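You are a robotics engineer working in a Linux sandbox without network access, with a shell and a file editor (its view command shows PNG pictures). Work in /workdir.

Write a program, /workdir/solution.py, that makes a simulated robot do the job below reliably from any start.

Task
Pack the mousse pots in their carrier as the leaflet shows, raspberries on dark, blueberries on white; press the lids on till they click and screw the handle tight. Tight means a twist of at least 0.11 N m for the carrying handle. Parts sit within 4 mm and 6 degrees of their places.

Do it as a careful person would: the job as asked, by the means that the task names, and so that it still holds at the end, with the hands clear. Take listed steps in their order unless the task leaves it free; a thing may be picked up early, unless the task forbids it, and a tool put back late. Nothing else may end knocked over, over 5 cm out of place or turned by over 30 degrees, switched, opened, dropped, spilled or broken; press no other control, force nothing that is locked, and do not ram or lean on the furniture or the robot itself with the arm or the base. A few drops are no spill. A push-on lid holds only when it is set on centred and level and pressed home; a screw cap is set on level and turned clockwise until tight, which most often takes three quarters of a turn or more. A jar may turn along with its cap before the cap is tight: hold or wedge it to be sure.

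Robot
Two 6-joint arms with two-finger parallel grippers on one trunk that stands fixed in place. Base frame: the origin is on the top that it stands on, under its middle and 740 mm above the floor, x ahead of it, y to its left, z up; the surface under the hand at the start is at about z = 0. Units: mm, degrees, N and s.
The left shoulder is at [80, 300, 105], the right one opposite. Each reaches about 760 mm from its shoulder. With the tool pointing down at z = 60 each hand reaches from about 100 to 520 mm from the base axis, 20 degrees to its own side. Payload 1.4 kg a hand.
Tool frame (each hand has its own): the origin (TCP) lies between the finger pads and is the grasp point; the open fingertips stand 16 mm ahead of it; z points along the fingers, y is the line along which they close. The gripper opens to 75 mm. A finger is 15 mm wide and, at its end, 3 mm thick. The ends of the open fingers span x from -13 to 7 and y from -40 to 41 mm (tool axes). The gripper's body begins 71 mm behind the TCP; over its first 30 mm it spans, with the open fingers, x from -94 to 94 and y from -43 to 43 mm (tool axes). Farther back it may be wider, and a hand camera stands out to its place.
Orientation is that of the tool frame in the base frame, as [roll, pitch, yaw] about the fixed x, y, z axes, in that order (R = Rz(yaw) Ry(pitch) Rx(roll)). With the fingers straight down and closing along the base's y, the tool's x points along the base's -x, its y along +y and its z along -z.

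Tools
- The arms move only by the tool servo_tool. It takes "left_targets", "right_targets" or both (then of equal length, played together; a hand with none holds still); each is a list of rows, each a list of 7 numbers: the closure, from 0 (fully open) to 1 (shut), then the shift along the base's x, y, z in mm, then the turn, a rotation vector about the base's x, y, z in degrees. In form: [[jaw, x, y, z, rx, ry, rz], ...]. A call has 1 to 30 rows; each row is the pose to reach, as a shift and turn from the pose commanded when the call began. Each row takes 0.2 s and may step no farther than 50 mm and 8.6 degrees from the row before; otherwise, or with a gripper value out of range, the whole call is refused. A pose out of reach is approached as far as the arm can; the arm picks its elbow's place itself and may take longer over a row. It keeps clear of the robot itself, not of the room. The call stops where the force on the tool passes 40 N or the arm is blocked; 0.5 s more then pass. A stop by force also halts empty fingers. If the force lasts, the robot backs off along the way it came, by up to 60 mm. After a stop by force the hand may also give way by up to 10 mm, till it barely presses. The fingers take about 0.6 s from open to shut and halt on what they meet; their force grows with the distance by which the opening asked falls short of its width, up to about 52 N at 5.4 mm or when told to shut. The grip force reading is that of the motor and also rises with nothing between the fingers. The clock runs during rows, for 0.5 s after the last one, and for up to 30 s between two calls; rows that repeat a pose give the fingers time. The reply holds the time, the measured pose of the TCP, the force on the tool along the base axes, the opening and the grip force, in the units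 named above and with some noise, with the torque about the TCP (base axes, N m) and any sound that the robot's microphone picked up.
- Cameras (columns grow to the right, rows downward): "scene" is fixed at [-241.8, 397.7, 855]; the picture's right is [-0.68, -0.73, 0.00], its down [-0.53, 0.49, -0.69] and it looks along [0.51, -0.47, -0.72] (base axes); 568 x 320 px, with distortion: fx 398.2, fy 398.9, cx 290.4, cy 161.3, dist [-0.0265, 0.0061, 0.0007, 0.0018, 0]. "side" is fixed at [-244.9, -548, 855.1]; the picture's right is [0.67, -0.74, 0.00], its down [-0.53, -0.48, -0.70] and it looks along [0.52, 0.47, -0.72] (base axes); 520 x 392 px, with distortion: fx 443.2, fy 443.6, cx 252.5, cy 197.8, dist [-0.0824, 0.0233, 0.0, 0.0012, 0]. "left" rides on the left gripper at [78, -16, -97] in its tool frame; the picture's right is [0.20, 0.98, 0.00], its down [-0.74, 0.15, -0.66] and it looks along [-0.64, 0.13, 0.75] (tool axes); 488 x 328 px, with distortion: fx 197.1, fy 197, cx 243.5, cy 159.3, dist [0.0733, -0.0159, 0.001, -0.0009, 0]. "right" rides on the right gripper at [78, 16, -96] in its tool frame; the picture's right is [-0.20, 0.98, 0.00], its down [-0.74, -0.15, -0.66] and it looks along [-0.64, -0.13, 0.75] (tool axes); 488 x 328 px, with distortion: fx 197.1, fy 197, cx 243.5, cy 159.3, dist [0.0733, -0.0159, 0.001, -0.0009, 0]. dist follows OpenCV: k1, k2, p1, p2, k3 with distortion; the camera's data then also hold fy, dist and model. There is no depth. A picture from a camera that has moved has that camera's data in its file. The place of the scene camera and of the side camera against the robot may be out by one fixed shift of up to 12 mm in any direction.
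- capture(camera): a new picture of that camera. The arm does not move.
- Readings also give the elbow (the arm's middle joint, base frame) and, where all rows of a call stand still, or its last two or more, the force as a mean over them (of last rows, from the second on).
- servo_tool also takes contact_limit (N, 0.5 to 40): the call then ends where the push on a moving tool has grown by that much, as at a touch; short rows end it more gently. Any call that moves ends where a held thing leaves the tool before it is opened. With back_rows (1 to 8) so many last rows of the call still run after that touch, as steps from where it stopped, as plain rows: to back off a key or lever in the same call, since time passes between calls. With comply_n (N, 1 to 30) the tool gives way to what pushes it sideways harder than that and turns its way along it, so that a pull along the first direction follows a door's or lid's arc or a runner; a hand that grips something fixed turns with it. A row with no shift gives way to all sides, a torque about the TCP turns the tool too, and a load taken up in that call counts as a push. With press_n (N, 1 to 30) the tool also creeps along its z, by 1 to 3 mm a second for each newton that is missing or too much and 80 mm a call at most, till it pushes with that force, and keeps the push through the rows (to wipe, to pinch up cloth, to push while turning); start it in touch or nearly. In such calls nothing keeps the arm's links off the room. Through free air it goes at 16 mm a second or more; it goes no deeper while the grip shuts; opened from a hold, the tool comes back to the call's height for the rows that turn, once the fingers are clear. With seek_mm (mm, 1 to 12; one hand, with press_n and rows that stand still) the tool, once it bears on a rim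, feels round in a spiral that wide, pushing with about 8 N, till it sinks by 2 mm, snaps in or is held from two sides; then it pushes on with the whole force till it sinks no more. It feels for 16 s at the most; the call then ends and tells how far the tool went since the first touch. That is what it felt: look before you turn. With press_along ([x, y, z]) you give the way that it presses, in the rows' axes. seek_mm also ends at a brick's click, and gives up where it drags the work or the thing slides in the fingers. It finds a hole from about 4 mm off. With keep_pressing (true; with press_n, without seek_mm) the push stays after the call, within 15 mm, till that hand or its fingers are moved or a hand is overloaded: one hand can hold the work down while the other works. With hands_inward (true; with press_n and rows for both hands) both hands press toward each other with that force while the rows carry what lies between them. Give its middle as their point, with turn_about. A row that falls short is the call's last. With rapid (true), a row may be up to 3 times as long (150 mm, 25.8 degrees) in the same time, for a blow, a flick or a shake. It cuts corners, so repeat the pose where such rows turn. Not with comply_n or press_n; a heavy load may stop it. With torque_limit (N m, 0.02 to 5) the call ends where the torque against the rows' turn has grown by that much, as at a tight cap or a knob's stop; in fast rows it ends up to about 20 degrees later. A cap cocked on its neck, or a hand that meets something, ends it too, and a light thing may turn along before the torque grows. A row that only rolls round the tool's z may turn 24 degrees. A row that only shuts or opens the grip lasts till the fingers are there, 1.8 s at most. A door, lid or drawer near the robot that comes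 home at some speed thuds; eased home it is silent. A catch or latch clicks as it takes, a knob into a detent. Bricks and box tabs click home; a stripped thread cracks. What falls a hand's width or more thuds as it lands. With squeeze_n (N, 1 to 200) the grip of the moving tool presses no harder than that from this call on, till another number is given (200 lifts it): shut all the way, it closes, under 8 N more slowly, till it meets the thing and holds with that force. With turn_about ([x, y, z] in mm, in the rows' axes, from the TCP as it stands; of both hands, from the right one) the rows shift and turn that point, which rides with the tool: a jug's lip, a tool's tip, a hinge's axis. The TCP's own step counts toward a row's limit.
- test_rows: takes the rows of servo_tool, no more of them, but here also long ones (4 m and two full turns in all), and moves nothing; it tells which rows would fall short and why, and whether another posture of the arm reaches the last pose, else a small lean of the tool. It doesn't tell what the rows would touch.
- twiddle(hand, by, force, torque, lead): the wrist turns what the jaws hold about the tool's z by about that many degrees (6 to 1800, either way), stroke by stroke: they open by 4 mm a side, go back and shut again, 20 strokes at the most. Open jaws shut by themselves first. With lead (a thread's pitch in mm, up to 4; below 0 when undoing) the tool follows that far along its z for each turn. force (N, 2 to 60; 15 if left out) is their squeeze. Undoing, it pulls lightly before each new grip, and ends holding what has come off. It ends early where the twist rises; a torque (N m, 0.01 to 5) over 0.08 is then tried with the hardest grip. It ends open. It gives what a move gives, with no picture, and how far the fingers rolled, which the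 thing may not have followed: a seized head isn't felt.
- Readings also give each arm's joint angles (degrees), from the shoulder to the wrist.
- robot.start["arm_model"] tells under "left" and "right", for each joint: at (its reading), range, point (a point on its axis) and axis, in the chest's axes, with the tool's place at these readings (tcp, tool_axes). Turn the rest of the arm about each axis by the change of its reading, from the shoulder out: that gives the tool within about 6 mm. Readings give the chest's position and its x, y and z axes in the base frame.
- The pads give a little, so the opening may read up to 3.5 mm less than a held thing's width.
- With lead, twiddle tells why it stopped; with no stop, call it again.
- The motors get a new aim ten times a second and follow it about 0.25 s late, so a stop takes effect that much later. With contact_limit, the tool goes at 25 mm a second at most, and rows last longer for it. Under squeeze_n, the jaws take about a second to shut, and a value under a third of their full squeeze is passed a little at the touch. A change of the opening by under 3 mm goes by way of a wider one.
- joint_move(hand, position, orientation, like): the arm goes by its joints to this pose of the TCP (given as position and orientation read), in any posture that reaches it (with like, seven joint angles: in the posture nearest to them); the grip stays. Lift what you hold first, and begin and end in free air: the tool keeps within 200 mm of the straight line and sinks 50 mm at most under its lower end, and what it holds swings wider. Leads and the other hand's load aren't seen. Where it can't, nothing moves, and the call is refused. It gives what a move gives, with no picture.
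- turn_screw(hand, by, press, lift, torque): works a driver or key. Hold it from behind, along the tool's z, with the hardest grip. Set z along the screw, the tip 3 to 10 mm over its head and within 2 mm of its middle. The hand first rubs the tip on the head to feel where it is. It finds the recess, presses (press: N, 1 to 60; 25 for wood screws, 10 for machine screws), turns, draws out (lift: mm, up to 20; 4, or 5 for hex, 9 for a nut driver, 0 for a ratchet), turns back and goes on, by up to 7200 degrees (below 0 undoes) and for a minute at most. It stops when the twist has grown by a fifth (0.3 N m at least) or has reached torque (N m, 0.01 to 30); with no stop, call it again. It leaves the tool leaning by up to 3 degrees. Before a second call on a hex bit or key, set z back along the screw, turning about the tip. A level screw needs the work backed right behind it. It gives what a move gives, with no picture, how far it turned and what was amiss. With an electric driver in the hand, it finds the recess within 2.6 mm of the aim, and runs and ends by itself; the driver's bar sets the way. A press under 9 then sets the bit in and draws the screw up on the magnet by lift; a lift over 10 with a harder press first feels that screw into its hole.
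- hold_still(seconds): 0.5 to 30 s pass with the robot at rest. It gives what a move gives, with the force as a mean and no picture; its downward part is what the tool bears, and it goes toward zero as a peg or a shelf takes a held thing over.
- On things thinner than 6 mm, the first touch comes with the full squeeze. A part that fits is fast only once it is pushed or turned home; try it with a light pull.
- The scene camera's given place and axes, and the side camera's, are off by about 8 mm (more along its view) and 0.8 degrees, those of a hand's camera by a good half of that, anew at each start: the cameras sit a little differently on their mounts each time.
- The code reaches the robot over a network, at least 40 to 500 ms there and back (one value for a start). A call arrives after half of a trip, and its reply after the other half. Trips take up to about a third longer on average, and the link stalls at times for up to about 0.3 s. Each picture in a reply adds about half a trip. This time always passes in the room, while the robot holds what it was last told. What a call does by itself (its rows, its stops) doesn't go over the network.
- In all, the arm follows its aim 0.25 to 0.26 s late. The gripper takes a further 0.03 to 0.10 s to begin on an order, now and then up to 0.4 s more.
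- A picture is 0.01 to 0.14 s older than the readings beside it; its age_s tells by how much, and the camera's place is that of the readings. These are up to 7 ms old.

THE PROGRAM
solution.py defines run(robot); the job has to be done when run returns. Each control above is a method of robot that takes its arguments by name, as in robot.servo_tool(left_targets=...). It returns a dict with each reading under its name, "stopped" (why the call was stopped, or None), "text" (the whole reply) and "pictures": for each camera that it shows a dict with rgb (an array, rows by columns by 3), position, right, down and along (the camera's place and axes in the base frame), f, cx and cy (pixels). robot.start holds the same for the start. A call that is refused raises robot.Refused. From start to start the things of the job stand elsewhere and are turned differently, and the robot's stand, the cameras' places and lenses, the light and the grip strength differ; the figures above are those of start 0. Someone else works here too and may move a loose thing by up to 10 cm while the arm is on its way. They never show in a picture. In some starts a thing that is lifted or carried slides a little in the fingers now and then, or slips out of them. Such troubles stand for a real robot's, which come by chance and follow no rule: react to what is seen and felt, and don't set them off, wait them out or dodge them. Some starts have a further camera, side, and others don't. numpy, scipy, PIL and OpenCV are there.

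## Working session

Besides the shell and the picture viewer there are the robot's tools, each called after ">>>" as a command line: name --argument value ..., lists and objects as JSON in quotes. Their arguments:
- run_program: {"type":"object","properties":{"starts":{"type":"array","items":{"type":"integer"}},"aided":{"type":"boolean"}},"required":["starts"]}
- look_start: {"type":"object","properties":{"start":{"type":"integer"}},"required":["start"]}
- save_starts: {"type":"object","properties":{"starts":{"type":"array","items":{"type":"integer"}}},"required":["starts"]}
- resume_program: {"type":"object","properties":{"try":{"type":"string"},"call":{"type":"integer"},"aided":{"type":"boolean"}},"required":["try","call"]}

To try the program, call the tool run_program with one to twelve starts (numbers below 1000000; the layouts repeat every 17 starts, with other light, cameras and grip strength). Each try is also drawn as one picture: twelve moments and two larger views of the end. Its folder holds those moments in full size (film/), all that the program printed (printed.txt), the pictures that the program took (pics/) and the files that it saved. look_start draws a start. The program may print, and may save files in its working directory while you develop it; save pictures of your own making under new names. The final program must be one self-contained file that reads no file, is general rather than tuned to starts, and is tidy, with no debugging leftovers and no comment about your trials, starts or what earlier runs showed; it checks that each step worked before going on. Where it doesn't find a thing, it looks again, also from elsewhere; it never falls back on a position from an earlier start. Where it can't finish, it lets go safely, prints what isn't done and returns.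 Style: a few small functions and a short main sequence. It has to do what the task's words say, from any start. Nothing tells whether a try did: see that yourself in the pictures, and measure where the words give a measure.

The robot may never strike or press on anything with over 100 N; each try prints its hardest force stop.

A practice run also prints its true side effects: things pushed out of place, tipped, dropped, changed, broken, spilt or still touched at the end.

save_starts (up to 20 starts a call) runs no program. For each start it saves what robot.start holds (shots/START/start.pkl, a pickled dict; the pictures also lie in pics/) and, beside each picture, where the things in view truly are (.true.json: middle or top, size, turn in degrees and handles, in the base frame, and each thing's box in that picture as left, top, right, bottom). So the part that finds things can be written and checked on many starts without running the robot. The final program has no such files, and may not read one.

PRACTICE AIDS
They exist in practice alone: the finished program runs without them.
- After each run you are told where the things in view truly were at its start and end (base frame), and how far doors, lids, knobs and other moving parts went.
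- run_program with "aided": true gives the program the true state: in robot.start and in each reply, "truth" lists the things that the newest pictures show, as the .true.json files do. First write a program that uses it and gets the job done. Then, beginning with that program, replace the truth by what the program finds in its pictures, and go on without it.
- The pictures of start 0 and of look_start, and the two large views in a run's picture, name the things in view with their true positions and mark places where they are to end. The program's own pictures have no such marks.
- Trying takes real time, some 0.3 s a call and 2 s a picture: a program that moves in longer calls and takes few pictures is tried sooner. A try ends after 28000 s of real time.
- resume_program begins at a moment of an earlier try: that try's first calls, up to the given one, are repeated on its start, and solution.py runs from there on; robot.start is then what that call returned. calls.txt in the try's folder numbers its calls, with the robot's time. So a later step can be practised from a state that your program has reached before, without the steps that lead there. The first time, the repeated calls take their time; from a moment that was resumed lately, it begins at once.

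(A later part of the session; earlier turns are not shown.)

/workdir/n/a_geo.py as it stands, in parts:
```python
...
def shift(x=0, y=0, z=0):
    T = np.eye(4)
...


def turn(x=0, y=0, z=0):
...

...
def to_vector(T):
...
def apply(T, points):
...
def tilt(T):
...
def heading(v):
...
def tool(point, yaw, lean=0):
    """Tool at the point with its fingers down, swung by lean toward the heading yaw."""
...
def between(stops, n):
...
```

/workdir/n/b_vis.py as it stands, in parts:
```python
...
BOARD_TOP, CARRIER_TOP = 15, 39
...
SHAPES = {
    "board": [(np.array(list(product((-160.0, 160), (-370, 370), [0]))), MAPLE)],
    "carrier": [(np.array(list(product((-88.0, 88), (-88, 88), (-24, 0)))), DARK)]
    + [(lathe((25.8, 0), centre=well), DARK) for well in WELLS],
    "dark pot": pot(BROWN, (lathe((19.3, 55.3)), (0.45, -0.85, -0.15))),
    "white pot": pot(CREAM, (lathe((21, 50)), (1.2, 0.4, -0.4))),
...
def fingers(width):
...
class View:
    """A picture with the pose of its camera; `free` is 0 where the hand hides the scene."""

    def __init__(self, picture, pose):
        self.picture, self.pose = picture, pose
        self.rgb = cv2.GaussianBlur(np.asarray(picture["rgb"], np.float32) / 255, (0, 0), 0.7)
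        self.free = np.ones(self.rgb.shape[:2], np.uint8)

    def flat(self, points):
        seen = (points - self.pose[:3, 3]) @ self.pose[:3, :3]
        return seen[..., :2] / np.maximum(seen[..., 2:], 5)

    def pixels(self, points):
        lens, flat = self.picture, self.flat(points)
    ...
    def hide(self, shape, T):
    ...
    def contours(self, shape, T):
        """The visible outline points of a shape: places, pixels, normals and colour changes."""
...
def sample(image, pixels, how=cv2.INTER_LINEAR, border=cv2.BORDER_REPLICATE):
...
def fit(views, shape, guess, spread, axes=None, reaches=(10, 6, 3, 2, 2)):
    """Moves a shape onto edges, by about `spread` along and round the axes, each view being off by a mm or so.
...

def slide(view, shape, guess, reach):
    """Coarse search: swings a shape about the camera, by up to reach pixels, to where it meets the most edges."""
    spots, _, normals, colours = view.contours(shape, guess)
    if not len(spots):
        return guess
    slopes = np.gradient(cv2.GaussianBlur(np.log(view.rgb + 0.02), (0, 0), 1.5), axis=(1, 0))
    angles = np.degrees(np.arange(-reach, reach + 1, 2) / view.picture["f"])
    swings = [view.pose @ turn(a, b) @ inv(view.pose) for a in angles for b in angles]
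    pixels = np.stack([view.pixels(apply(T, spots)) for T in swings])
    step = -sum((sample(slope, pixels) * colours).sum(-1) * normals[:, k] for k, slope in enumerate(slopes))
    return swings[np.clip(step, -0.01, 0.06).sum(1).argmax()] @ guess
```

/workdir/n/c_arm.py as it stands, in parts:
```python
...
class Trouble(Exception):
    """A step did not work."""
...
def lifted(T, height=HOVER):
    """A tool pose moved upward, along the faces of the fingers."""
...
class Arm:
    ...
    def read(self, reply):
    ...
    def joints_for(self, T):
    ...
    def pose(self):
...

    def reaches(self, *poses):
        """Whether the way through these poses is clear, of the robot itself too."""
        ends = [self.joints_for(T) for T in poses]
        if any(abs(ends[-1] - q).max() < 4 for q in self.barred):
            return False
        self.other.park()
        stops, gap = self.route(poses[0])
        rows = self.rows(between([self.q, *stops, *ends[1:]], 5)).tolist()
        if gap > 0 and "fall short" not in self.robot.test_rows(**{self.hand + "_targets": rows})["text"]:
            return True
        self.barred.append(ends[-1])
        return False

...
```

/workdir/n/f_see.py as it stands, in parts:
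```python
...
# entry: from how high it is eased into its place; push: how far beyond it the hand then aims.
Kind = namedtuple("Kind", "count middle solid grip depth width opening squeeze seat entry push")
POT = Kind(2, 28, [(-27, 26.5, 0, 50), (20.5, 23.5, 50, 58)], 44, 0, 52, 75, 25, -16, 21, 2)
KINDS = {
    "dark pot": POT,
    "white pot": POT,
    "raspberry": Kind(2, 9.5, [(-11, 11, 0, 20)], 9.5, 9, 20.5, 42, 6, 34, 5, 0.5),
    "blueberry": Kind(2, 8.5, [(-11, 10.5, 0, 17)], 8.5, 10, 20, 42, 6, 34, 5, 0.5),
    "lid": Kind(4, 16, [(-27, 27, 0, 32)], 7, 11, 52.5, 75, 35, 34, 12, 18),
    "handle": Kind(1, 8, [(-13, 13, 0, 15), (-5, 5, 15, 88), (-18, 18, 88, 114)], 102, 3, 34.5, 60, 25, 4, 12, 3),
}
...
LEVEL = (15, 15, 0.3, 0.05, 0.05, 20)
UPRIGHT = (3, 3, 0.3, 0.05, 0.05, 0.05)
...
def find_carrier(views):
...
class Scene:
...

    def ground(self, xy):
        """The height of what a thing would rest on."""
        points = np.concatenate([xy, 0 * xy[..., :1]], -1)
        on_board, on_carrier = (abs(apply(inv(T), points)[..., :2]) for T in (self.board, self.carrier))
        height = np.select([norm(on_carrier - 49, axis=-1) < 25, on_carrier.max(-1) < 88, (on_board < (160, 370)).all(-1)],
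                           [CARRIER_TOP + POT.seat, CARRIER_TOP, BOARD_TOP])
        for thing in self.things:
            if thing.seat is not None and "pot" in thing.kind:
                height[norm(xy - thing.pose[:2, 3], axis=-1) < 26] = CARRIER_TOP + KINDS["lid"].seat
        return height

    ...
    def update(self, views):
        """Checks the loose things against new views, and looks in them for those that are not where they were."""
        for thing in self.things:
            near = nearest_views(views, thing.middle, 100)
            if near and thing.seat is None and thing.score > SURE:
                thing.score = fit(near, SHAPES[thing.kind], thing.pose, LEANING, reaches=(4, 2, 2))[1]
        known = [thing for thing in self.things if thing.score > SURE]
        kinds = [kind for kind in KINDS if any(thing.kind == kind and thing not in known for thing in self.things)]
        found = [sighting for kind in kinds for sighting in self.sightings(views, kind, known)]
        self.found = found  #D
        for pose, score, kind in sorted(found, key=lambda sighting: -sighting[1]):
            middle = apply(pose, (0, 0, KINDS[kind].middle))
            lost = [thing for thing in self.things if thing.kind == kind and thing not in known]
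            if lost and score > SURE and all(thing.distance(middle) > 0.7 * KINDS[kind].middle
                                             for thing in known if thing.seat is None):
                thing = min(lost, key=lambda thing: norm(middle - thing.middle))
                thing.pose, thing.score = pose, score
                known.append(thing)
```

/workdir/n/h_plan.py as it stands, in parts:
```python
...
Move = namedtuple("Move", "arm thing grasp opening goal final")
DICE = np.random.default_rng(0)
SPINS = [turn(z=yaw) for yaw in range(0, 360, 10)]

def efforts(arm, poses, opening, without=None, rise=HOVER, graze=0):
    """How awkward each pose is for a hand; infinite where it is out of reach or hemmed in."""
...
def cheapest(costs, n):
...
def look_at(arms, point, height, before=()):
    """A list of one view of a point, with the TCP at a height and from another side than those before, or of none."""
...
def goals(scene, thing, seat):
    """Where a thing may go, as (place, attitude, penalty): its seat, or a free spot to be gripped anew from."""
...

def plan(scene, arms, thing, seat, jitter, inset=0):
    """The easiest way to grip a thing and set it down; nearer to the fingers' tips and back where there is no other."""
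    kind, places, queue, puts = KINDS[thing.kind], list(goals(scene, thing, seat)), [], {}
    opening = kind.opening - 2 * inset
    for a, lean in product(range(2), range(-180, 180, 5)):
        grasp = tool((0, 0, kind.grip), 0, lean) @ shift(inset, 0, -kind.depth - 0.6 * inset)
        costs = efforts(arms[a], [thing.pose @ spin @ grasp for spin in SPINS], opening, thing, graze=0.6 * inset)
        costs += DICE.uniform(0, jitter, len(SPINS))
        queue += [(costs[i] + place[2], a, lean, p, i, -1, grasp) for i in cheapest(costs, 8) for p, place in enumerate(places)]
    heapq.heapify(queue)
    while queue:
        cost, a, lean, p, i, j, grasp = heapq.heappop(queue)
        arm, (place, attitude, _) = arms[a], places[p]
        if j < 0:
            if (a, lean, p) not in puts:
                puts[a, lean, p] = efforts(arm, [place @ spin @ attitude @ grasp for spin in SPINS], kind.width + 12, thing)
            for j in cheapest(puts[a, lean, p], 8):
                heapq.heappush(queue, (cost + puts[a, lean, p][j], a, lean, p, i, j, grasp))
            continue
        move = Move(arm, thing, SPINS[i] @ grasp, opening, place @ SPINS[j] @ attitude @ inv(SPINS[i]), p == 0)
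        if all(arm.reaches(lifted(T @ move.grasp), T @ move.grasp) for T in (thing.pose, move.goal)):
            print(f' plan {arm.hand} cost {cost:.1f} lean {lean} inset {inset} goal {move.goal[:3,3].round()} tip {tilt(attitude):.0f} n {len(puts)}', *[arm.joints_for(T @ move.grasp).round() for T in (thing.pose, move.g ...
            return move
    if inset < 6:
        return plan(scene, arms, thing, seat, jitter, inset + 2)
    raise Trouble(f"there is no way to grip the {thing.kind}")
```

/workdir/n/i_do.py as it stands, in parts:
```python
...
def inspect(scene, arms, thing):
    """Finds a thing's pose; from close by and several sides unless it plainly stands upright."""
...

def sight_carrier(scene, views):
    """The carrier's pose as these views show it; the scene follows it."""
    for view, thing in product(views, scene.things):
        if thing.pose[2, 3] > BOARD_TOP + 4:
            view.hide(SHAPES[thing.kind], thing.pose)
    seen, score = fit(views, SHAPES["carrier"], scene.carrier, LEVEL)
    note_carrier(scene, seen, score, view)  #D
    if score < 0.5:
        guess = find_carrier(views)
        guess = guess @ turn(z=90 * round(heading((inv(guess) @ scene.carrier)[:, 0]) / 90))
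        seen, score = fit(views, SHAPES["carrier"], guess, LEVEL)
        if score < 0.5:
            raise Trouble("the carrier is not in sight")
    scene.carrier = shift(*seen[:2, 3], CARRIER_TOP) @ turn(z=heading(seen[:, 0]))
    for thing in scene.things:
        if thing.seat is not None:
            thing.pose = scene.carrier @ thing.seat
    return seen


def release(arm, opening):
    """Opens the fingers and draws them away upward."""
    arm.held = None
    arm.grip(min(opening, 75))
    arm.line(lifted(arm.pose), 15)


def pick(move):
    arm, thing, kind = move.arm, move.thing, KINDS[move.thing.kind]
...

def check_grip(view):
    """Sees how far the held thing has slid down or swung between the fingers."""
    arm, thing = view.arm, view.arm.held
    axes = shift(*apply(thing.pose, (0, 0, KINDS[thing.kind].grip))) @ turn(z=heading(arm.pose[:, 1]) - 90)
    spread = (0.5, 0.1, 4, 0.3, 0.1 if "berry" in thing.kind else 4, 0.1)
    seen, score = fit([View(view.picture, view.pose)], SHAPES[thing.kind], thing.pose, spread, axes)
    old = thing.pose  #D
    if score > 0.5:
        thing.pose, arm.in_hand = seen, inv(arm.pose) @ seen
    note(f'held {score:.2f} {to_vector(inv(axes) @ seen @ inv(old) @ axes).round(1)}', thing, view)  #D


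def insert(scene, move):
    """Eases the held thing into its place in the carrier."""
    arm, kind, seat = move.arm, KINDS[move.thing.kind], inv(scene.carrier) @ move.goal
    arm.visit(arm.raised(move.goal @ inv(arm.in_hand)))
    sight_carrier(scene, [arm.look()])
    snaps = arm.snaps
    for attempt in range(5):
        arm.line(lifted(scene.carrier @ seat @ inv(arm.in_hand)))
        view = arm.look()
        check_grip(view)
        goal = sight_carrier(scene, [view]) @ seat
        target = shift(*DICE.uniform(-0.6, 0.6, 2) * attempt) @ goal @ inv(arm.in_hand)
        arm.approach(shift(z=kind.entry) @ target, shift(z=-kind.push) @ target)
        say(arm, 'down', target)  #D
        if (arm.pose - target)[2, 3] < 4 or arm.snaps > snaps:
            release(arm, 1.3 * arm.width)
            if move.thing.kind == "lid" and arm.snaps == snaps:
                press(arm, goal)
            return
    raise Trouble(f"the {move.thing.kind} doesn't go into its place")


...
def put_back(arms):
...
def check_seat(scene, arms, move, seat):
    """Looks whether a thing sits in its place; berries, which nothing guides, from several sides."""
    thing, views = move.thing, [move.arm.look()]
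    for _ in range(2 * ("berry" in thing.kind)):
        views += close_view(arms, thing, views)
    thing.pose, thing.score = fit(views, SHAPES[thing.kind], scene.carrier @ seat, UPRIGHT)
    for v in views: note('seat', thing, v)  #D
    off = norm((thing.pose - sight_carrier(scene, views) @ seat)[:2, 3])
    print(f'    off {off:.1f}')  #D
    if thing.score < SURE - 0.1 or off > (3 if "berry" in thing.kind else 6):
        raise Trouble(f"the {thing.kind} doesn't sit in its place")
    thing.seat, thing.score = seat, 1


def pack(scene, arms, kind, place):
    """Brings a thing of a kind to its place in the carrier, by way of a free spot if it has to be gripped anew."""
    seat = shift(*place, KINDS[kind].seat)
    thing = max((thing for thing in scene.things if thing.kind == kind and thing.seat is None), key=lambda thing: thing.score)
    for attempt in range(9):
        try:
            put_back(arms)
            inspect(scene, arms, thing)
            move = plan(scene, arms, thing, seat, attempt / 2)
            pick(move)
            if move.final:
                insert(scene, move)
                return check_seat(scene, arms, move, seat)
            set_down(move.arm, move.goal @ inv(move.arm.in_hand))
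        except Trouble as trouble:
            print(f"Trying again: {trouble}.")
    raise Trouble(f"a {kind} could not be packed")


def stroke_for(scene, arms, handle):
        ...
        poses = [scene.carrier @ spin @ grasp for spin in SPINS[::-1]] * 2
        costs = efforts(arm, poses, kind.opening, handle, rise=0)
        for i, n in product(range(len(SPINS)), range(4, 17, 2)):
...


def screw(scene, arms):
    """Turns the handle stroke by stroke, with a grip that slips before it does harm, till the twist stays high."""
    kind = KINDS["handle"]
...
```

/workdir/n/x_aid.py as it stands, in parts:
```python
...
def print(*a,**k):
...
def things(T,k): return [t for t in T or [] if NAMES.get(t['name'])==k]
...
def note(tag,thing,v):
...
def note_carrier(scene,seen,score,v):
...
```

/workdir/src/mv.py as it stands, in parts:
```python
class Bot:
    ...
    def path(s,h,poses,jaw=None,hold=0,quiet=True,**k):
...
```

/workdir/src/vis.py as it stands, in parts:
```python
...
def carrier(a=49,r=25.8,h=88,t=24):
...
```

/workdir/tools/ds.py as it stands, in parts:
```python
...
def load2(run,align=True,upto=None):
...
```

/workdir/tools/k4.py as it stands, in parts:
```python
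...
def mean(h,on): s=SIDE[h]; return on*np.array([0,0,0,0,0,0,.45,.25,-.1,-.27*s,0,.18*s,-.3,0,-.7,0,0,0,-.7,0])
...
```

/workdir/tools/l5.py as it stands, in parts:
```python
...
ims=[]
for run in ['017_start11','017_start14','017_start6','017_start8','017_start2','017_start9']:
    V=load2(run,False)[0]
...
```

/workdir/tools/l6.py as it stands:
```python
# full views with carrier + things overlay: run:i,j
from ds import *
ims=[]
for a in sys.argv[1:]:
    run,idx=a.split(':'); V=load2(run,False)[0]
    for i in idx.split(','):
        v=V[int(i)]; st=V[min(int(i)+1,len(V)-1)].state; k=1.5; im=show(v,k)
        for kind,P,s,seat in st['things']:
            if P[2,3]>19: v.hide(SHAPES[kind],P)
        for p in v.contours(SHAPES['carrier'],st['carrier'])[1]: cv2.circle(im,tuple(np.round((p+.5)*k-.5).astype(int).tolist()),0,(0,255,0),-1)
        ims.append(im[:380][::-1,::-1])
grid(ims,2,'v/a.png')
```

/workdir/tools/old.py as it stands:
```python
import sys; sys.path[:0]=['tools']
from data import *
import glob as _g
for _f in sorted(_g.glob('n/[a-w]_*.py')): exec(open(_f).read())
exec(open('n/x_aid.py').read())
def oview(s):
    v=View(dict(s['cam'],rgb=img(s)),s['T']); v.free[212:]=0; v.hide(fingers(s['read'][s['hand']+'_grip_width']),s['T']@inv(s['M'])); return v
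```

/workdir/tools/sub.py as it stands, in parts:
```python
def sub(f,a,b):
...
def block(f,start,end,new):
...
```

View /workdir/v/a.png

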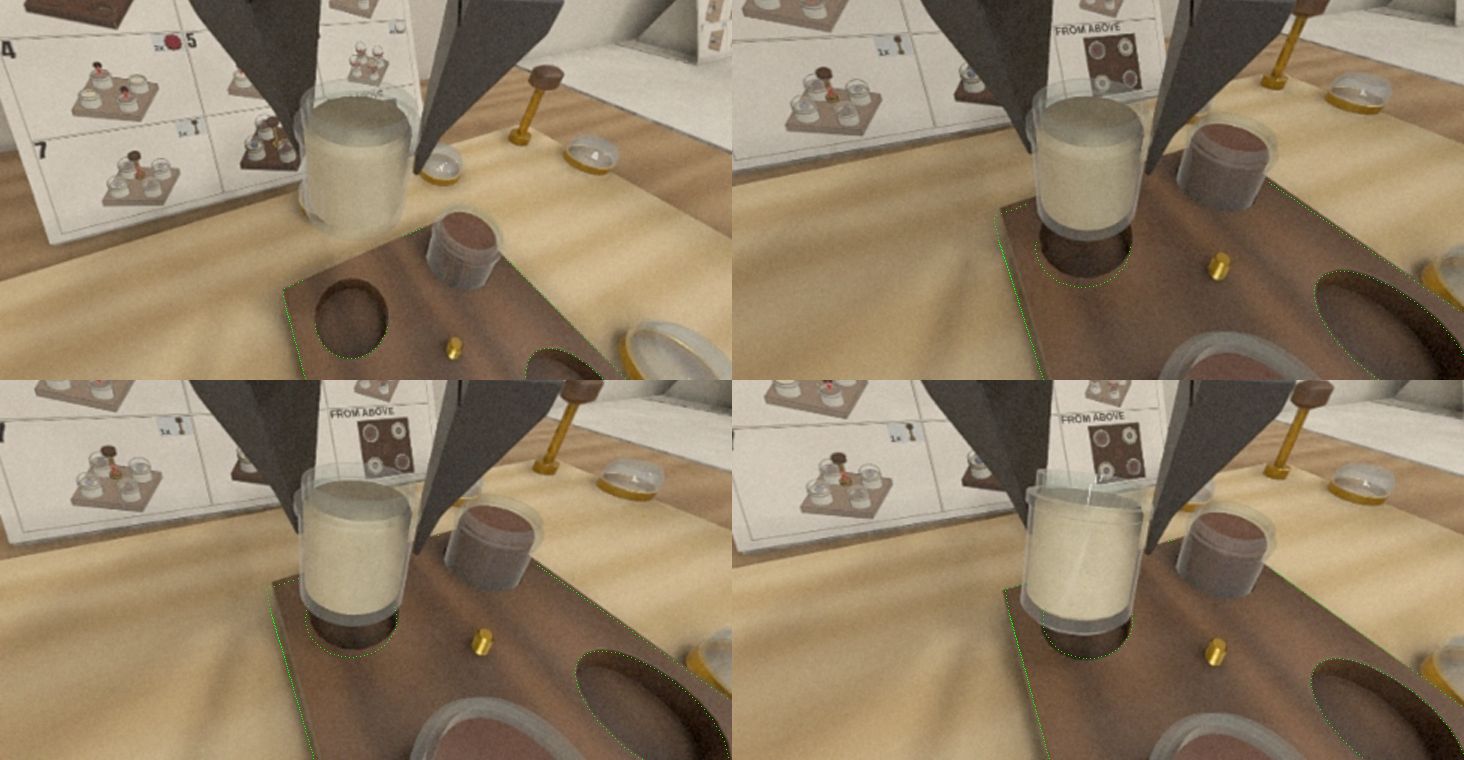

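```bash
cd /workdir && export OMP_NUM_THREADS=1 OPENBLAS_NUM_THREADS=1 && cat > tools/l7.py <<'E'
from ds import *
import old
src=open('n/b_vis.py').read()
def edges_abs(self,shape,T,reach):
    spots, pixels, normals, colours = self.contours(shape, T)
    across = np.arange(-reach - 1.5, reach + 1.6, 0.5)
    lines = pixels[:, None] + across[:, None] * normals[:, None]
    tone = sum(sample(self.rgb, lines + a * normals[:, None, ::-1] * (-1, 1)) for a in (-1, 0, 1)) / 3
    step = abs(((tone[:, :-4] - tone[:, 4:]) / (tone.mean(1, keepdims=True) + 0.02) * colours[:, None]).sum(-1))
    before, here, after, across = step[:, :-2], step[:, 1:-1], step[:, 2:], across[3:-3]
    peaks = np.where((here >= before) & (here >= after), np.maximum(here, 0), 0)
    best = np.arange(len(spots)), (peaks * np.exp(-0.5 * (across / reach) ** 2)).argmax(1)
    fine = np.clip((before - after)[best] / ((before - 2 * here + after)[best] - 1e-9), -1, 1) / 4
    slope = ((self.pixels(spots[:, None] + 0.01 * T[:3, :3].T) - pixels[:, None]) * normals[:, None]).sum(-1) * 100
    swing = np.radians(np.cross(apply(inv(T), spots), slope))
    return np.c_[across[best[1]] + fine, peaks[best], here[:, 2 * reach], slope, swing]
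class VA(View): edges=edges_abs
for run in ['017_start11','017_start14','017_start6','017_start8','017_start2','017_start9']:
    V=load2(run,True)[0]
    for i,v in enumerate(V):
        if v.tag and v.tag[0]=='held' and 'pot' in v.tag[1]:
            k=v.tag[1]; P=v.tool@v.state['in_hand']; t=min(things(v.truth,k),key=lambda t:norm(P[:3,3]+(0,0,29)-t['centre']))
            axes = shift(*apply(P, (0, 0, KINDS[k].grip))) @ turn(z=heading(v.tool[:, 1]) - 90)
            out=[(P,0)]
            for C in(View,VA):
                out.append(max((fit([C(v.picture,v.pose)],SHAPES[k],axes@turn(y=a)@inv(axes)@P,(.5,.1,4,.3,4,.1),axes,r) for a in(-16,-8,0,8,16) for r in[(8,4,2,2),(3,2,2)]),key=lambda r:r[1]))
            print(run[-2:],i,k[0],'T',t['tilt'],*[f"| {(apply(T,(0,0,29))-t['centre']).round().astype(int)} T{tilt(T):.0f} s{s:.2f}" for T,s in out])
E
python3 tools/l7.py
```

```text
11 28 d T 0 | [1 0 0] T0 s0.00 | [ 1 -1  0] T2 s0.72 | [ 1 -1  0] T2 s0.76
11 34 d T 0 | [-1 -1  1] T0 s0.00 | [-1  0  2] T3 s0.65 | [0 0 2] T1 s0.70
11 40 w T 0 | [-1  0  0] T0 s0.00 | [-1  0  1] T2 s0.39 | [-1  0  1] T1 s0.82
11 46 w T 0 | [ 0 -1 -1] T0 s0.00 | [-1 -1  4] T4 s0.34 | [-1 -2  0] T0 s0.77
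14 28 d T 0 | [ 0 -1  0] T0 s0.00 | [ 0 -1  1] T2 s0.71 | [ 0 -1  1] T2 s0.73
14 38 d T 0 | [-1 -1  0] T0 s0.00 | [-1 -1  1] T3 s0.73 | [-1 -1  1] T3 s0.75
14 48 w T 2 | [1 0 0] T0 s0.00 | [0 0 1] T2 s0.87 | [0 0 1] T2 s0.93
14 49 w T 2 | [0 0 0] T2 s0.00 | [0 0 0] T4 s0.89 | [0 0 0] T4 s0.93
14 50 w T 2 | [1 0 1] T1 s0.00 | [0 0 1] T4 s0.88 | [0 0 1] T3 s0.92
14 51 w T 3 | [0 0 1] T1 s0.00 | [0 0 1] T4 s0.86 | [0 0 1] T4 s0.91
14 57 w T 1 | [ 0 -1  0] T1 s0.00 | [ 0 -1  3] T4 s0.47 | [ 0 -1  0] T1 s0.78
t6 28 d T 1 | [ 2  0 -1] T0 s0.00 | [ 2 -1  0] T1 s0.70 | [ 1 -1  0] T2 s0.80
t6 38 d T 0 | [ 1 -2  1] T1 s0.00 | [ 1 -2  2] T1 s0.73 | [ 0 -2  3] T6 s0.77
t6 44 w T 0 | [ 0 -1  0] T0 s0.00 | [ 0 -1  0] T3 s0.51 | [ 0 -2  0] T0 s0.88
t6 50 w T 0 | [ 0 -2  0] T0 s0.00 | [ 0 -2  1] T3 s0.35 | [ 0 -2  0] T0 s0.80
t8 28 d T 0 | [-1 -2  0] T0 s0.00 | [-1 -1  2] T2 s0.66 | [-1 -1  2] T2 s0.74
t8 34 d T 0 | [0 0 0] T0 s0.00 | [0 0 0] T2 s0.74 | [0 0 0] T2 s0.76
t8 52 w T 2 | [0 0 3] T1 s0.00 | [2 0 3] T6 s0.98 | [2 0 3] T6 s0.98
t8 58 w T 0 | [-1 -2  0] T0 s0.00 | [-1 -2  2] T3 s0.38 | [-1 -2  2] T4 s0.75
t2 28 d T 1 | [-1  0  2] T1 s0.00 | [-1  0  2] T4 s0.55 | [-1  0  2] T4 s0.70
t2 65 d T 1 | [ 0 -2  0] T0 s0.00 | [ 0 -1  0] T2 s0.71 | [ 0 -1  0] T2 s0.76
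t2 87 w T 0 | [-1 -1  0] T1 s0.00 | [-1  0  0] T2 s0.39 | [-1 -1  0] T1 s0.81
t2 103 w T 0 | [ 1 -2  0] T0 s0.00 | [ 0 -2  2] T4 s0.46 | [ 1 -2  0] T0 s0.79
t9 31 d T 0 | [0 0 0] T0 s0.00 | [0 1 3] T8 s0.76 | [0 0 1] T3 s0.78
t9 37 d T 1 | [ 1 -1  0] T0 s0.00 | [1 0 1] T2 s0.70 | [1 0 1] T2 s0.73
t9 56 w T 1 | [0 0 0] T1 s0.00 | [-1  0  2] T4 s0.42 | [0 0 1] T1 s0.83
t9 57 w T 7 | [ 2 -2  0] T0 s0.00 | [0 0 2] T11 s0.33 | [0 0 1] T7 s0.85
t9 58 w T 22 | [ 6 -5 -1] T0 s0.00 | [ 1 -1  1] T21 s0.55 | [ 1 -1  1] T22 s0.84
t9 59 w T 22 | [ 5 -5 -1] T0 s0.00 | [ 1 -1  1] T21 s0.53 | [ 1 -1  1] T22 s0.84
t9 60 w T 22 | [ 5 -4 -2] T0 s0.00 | [1 0 0] T21 s0.54 | [1 0 0] T21 s0.85
t9 66 w T 2 | [ 0 -1  0] T0 s0.00 | [-3  2  1] T16 s0.33 | [ 1 -1  1] T1 s0.79
t9 72 w T 1 | [ 1 -2 -1] T0 s0.00 | [0 0 3] T6 s0.51 | [ 1 -1  0] T0 s0.81
```

```bash
cd /workdir && export OMP_NUM_THREADS=1 OPENBLAS_NUM_THREADS=1 && python3 - <<'E'
import sys; sys.path[:0]=['tools']
from sub import *
# vision
sub('n/b_vis.py','''    """A picture with the pose of its camera; `free` is 0 where the hand hides the scene."""

    def __init__(self, picture, pose):
        self.picture, self.pose = picture, pose
''','''    """A picture with the pose of its camera; `free` is 0 where the hand hides the scene."""

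    def __init__(self, picture, pose, any_contrast=False):
        self.picture, self.pose, self.any_contrast = picture, pose, any_contrast
''')
sub('n/b_vis.py','''* colours[:, None]).sum(-1)
''','''* colours[:, None]).sum(-1)
        step = abs(step) if self.any_contrast else step
''')
sub('n/b_vis.py','''def slide(view''','''def best_fit(views, shape, guesses, spread, axes=None):
    """The best of a wide and a narrow search from each guess."""
    return max((fit(views, shape, guess, spread, axes, reaches)
                for guess in guesses for reaches in ((12, 7, 4, 2, 2), (4, 2, 2))), key=lambda result: result[1])


def slide(view''')
# kinds
sub('n/f_see.py','depth width opening squeeze','depth width squeeze')
sub('n/f_see.py','(20.5, 23.5, 50, 58)], 44, 0, 52, 75, 25,','(19.5, 25, 50, 58)], 44, 0, 52, 30,')
sub('n/f_see.py','20.5, 42, 6,','20.5, 6,')
sub('n/f_see.py','20, 42, 6,','20, 6,')
sub('n/f_see.py','52.5, 75, 35,','52.5, 35,')
sub('n/f_see.py','34.5, 60, 25,','34.5, 25,')
sub('n/f_see.py','for thing in known if thing.seat is None):','for thing in known if kind != "lid" or "berry" not in thing.kind):')
# arm
sub('n/c_arm.py','''    def reaches(self, *poses):
        """Whether the way through these poses is clear, of the robot itself too."""
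''','''    def reaches(self, *poses, play=3):
        """Whether the way through these poses is clear, of the robot itself too, with some play at its end."""
''')
sub('n/c_arm.py','''        rows = self.rows(between([self.q, *stops, *ends[1:]], 5)).tolist()
''','''        around = [self.joints_for(shift(-play, side * play, -play) @ poses[-1]) for side in (1, -1)]
        rows = self.rows([*between([self.q, *stops, *ends[1:]], 4), *around]).tolist()
''')
block('n/h_plan.py','def plan(',None,'''def easiest_move(scene, arms, thing, seat, whim, room, inset):
    """The easiest way to grip a thing and set it down, with the fingers open by room more than its width."""
    kind, places, queue, puts = KINDS[thing.kind], list(goals(scene, thing, seat)), [], {}
    for a, lean in product(range(2), range(-180, 180, 5)):
        grasp = tool((0, 0, kind.grip), 0, lean) @ shift(inset, 0, -kind.depth - 0.6 * inset)
        poses = thing.pose @ SPINS @ grasp
        costs = efforts(arms[a], poses, kind.width + room, thing, graze=0.6 * inset) + poses[:, :3, 0] @ whim[a]
        queue += [(costs[i] + place[2], a, lean, p, i, -1, grasp) for i in cheapest(costs, 8) for p, place in enumerate(places)]
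    heapq.heapify(queue)
    arms[0].barred, arms[1].barred = [], []
    while queue:
        cost, a, lean, p, i, j, grasp = heapq.heappop(queue)
        arm, (place, attitude, _) = arms[a], places[p]
        if j < 0:
            if (a, lean, p) not in puts:
                puts[a, lean, p] = efforts(arm, place @ SPINS @ attitude @ grasp, LET_GO * kind.width, thing)
            for j in cheapest(puts[a, lean, p], 8):
                heapq.heappush(queue, (cost + puts[a, lean, p][j], a, lean, p, i, j, grasp))
            continue
        move = Move(arm, thing, SPINS[i] @ grasp, kind.width + room, place @ SPINS[j] @ attitude @ inv(SPINS[i]), p == 0)
        if all(arm.reaches(lifted(T @ move.grasp), T @ move.grasp, play=4 - inset / 2) for T in (thing.pose, move.goal)):
            print(f' plan {arm.hand} cost {cost:.1f} lean {lean} room {room} inset {inset} goal {move.goal[:3,3].round()} tip {tilt(attitude):.0f} n {len(puts)}', *[arm.joints_for(T @ move.grasp).round() for T in (thing.pose, move.goal)])  #D
            return move


def plan(scene, arms, thing, seat, failures):
    """A move for a thing: with a narrower or shallower grip where it is hemmed in, and another one after a failure."""
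    whim = DICE.normal(0, 1.5 * failures, (2, 3))
    for room, inset in (22, 0), (14, 0), (8, 0), (14, 2), (8, 2), (12, 4), (8, 6):
        move = easiest_move(scene, arms, thing, seat, whim, room, inset)
        if move:
            return move
    raise Trouble(f"there is no way to grip the {thing.kind}")


''')
sub('n/h_plan.py','SPINS = [turn(z=yaw) for yaw in range(0, 360, 10)]','SPINS = np.array([turn(z=yaw) for yaw in range(0, 360, 10)])\nLET_GO = 1.3  # opening, in widths of the held thing; any wider and the fingers would wedge in a pot\'s mouth')
f='n/i_do.py'
block(f,'def sight_carrier','def release','''def sight_carrier(scene, views):
    """The carrier's pose as these views show it; the scene follows it."""
    for view, thing in product(views, scene.things):
        if thing.pose[2, 3] > BOARD_TOP + 4:
            view.hide(SHAPES[thing.kind], thing.pose)
    seen, score = best_fit(views, SHAPES["carrier"], [scene.carrier], LEVEL)
    note_carrier(scene, seen, score, view)  #D
    if score < 0.55:
        raise Trouble("the carrier is not where it was")
    scene.move_carrier(seen)
    return seen


def review(scene, arms):
    """Looks for the carrier from high up, in case it was moved."""
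    views = []
    for _ in range(5):
        views += look_at(arms, scene.carrier[:3, 3], 220, views)
        guess = find_carrier(views)
        guess = guess @ turn(z=90 * round(heading((inv(guess) @ scene.carrier)[:, 0]) / 90))
        seen, score = best_fit(views, SHAPES["carrier"][:1], [scene.carrier, guess], LEVEL)
        note_carrier(scene, seen, score, views[-1])  #D
        if score > 0.6:
            return scene.move_carrier(seen)
    raise Trouble("the carrier can't be found")


''')
sub('n/f_see.py','''    def ground(self, xy):''','''    def move_carrier(self, T):
        self.carrier = shift(*T[:2, 3], CARRIER_TOP) @ turn(z=heading(T[:, 0]))
        for thing in self.things:
            if thing.seat is not None:
                thing.pose = self.carrier @ thing.seat

    def ground(self, xy):''')
block(f,'def check_grip','def insert','''def check_grip(view):
    """Sees whether the held thing has slid down or swung between the fingers."""
    arm, thing = view.arm, view.arm.held
    axes = shift(*apply(thing.pose, (0, 0, KINDS[thing.kind].grip))) @ turn(z=heading(arm.pose[:, 1]) - 90)
    views, shape = [View(view.picture, view.pose, "pot" in thing.kind)], SHAPES[thing.kind]
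    swing = 0.01 if "berry" in thing.kind else 8
    guesses = [axes @ shift(z=-drop) @ turn(y=swing * k) @ inv(axes) @ thing.pose for drop in (0, 6) for k in range(-2, 3)]
    seen, score = best_fit(views, shape, guesses, (0.5, 0.1, 4, 0.3, swing / 2, 0.1), axes)
    still = fit(views, shape, thing.pose, [0.01] * 6, reaches=(4, 2, 2))[1]
    old = thing.pose  #D
    if score > max(still + 0.1, 0.5):
        thing.pose, arm.in_hand = seen, inv(arm.pose) @ seen
    note(f'held {score:.2f}/{still:.2f} {to_vector(inv(axes) @ seen @ inv(old) @ axes).round(1)}', thing, view)  #D


''')
sub(f,"[2, 3] < 4 or","[2, 3] < max(4, kind.entry / 2.6) or")
s=open(f).read().replace('1.3 * arm.width','LET_GO * arm.width'); open(f,'w').write(s)
sub(f,'''fit(views, SHAPES[thing.kind], scene.carrier @ seat, UPRIGHT)''','''best_fit(views, SHAPES[thing.kind], [scene.carrier @ seat], UPRIGHT)''')
sub(f,'''    for attempt in range(9):
        try:
            put_back(arms)
            inspect(scene, arms, thing)
            move = plan(scene, arms, thing, seat, attempt / 2)
''','''    failures = 0
    for _ in range(12):
        try:
            put_back(arms)
            if failures:
                review(scene, arms)
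            inspect(scene, arms, thing)
            move = plan(scene, arms, thing, seat, failures)
''')
sub(f,'''            print(f"Trying again: {trouble}.")
''','''            print(f"Trying again: {trouble}.")
            failures += 1
''')
sub(f,"        screw(scene, arms)\n","        print('STEP screw')  #D\n        screw(scene, arms)\n        print('DONE')  #D\n")
E
./mk && timeout 550 python3 tools/fake2.py 12 | tail -12
```

```text
14 Traceback (most recent call last):
  File "<string>", line 281, in run
  File "<string>", line 233, in screw
  File "<string>", line 217, in stroke_for
AttributeError: 'Kind' object has no attribute 'opening'
```

```bash
cd /workdir && export OMP_NUM_THREADS=1 OPENBLAS_NUM_THREADS=1 && sed -i 's/kind\.opening/kind.width + 20/' n/i_do.py && ./mk && timeout 550 python3 tools/fake2.py 12 | tail -5
```

```text
14 Stopped: the handle doesn't get tight. Not done: tightening the handle.
```

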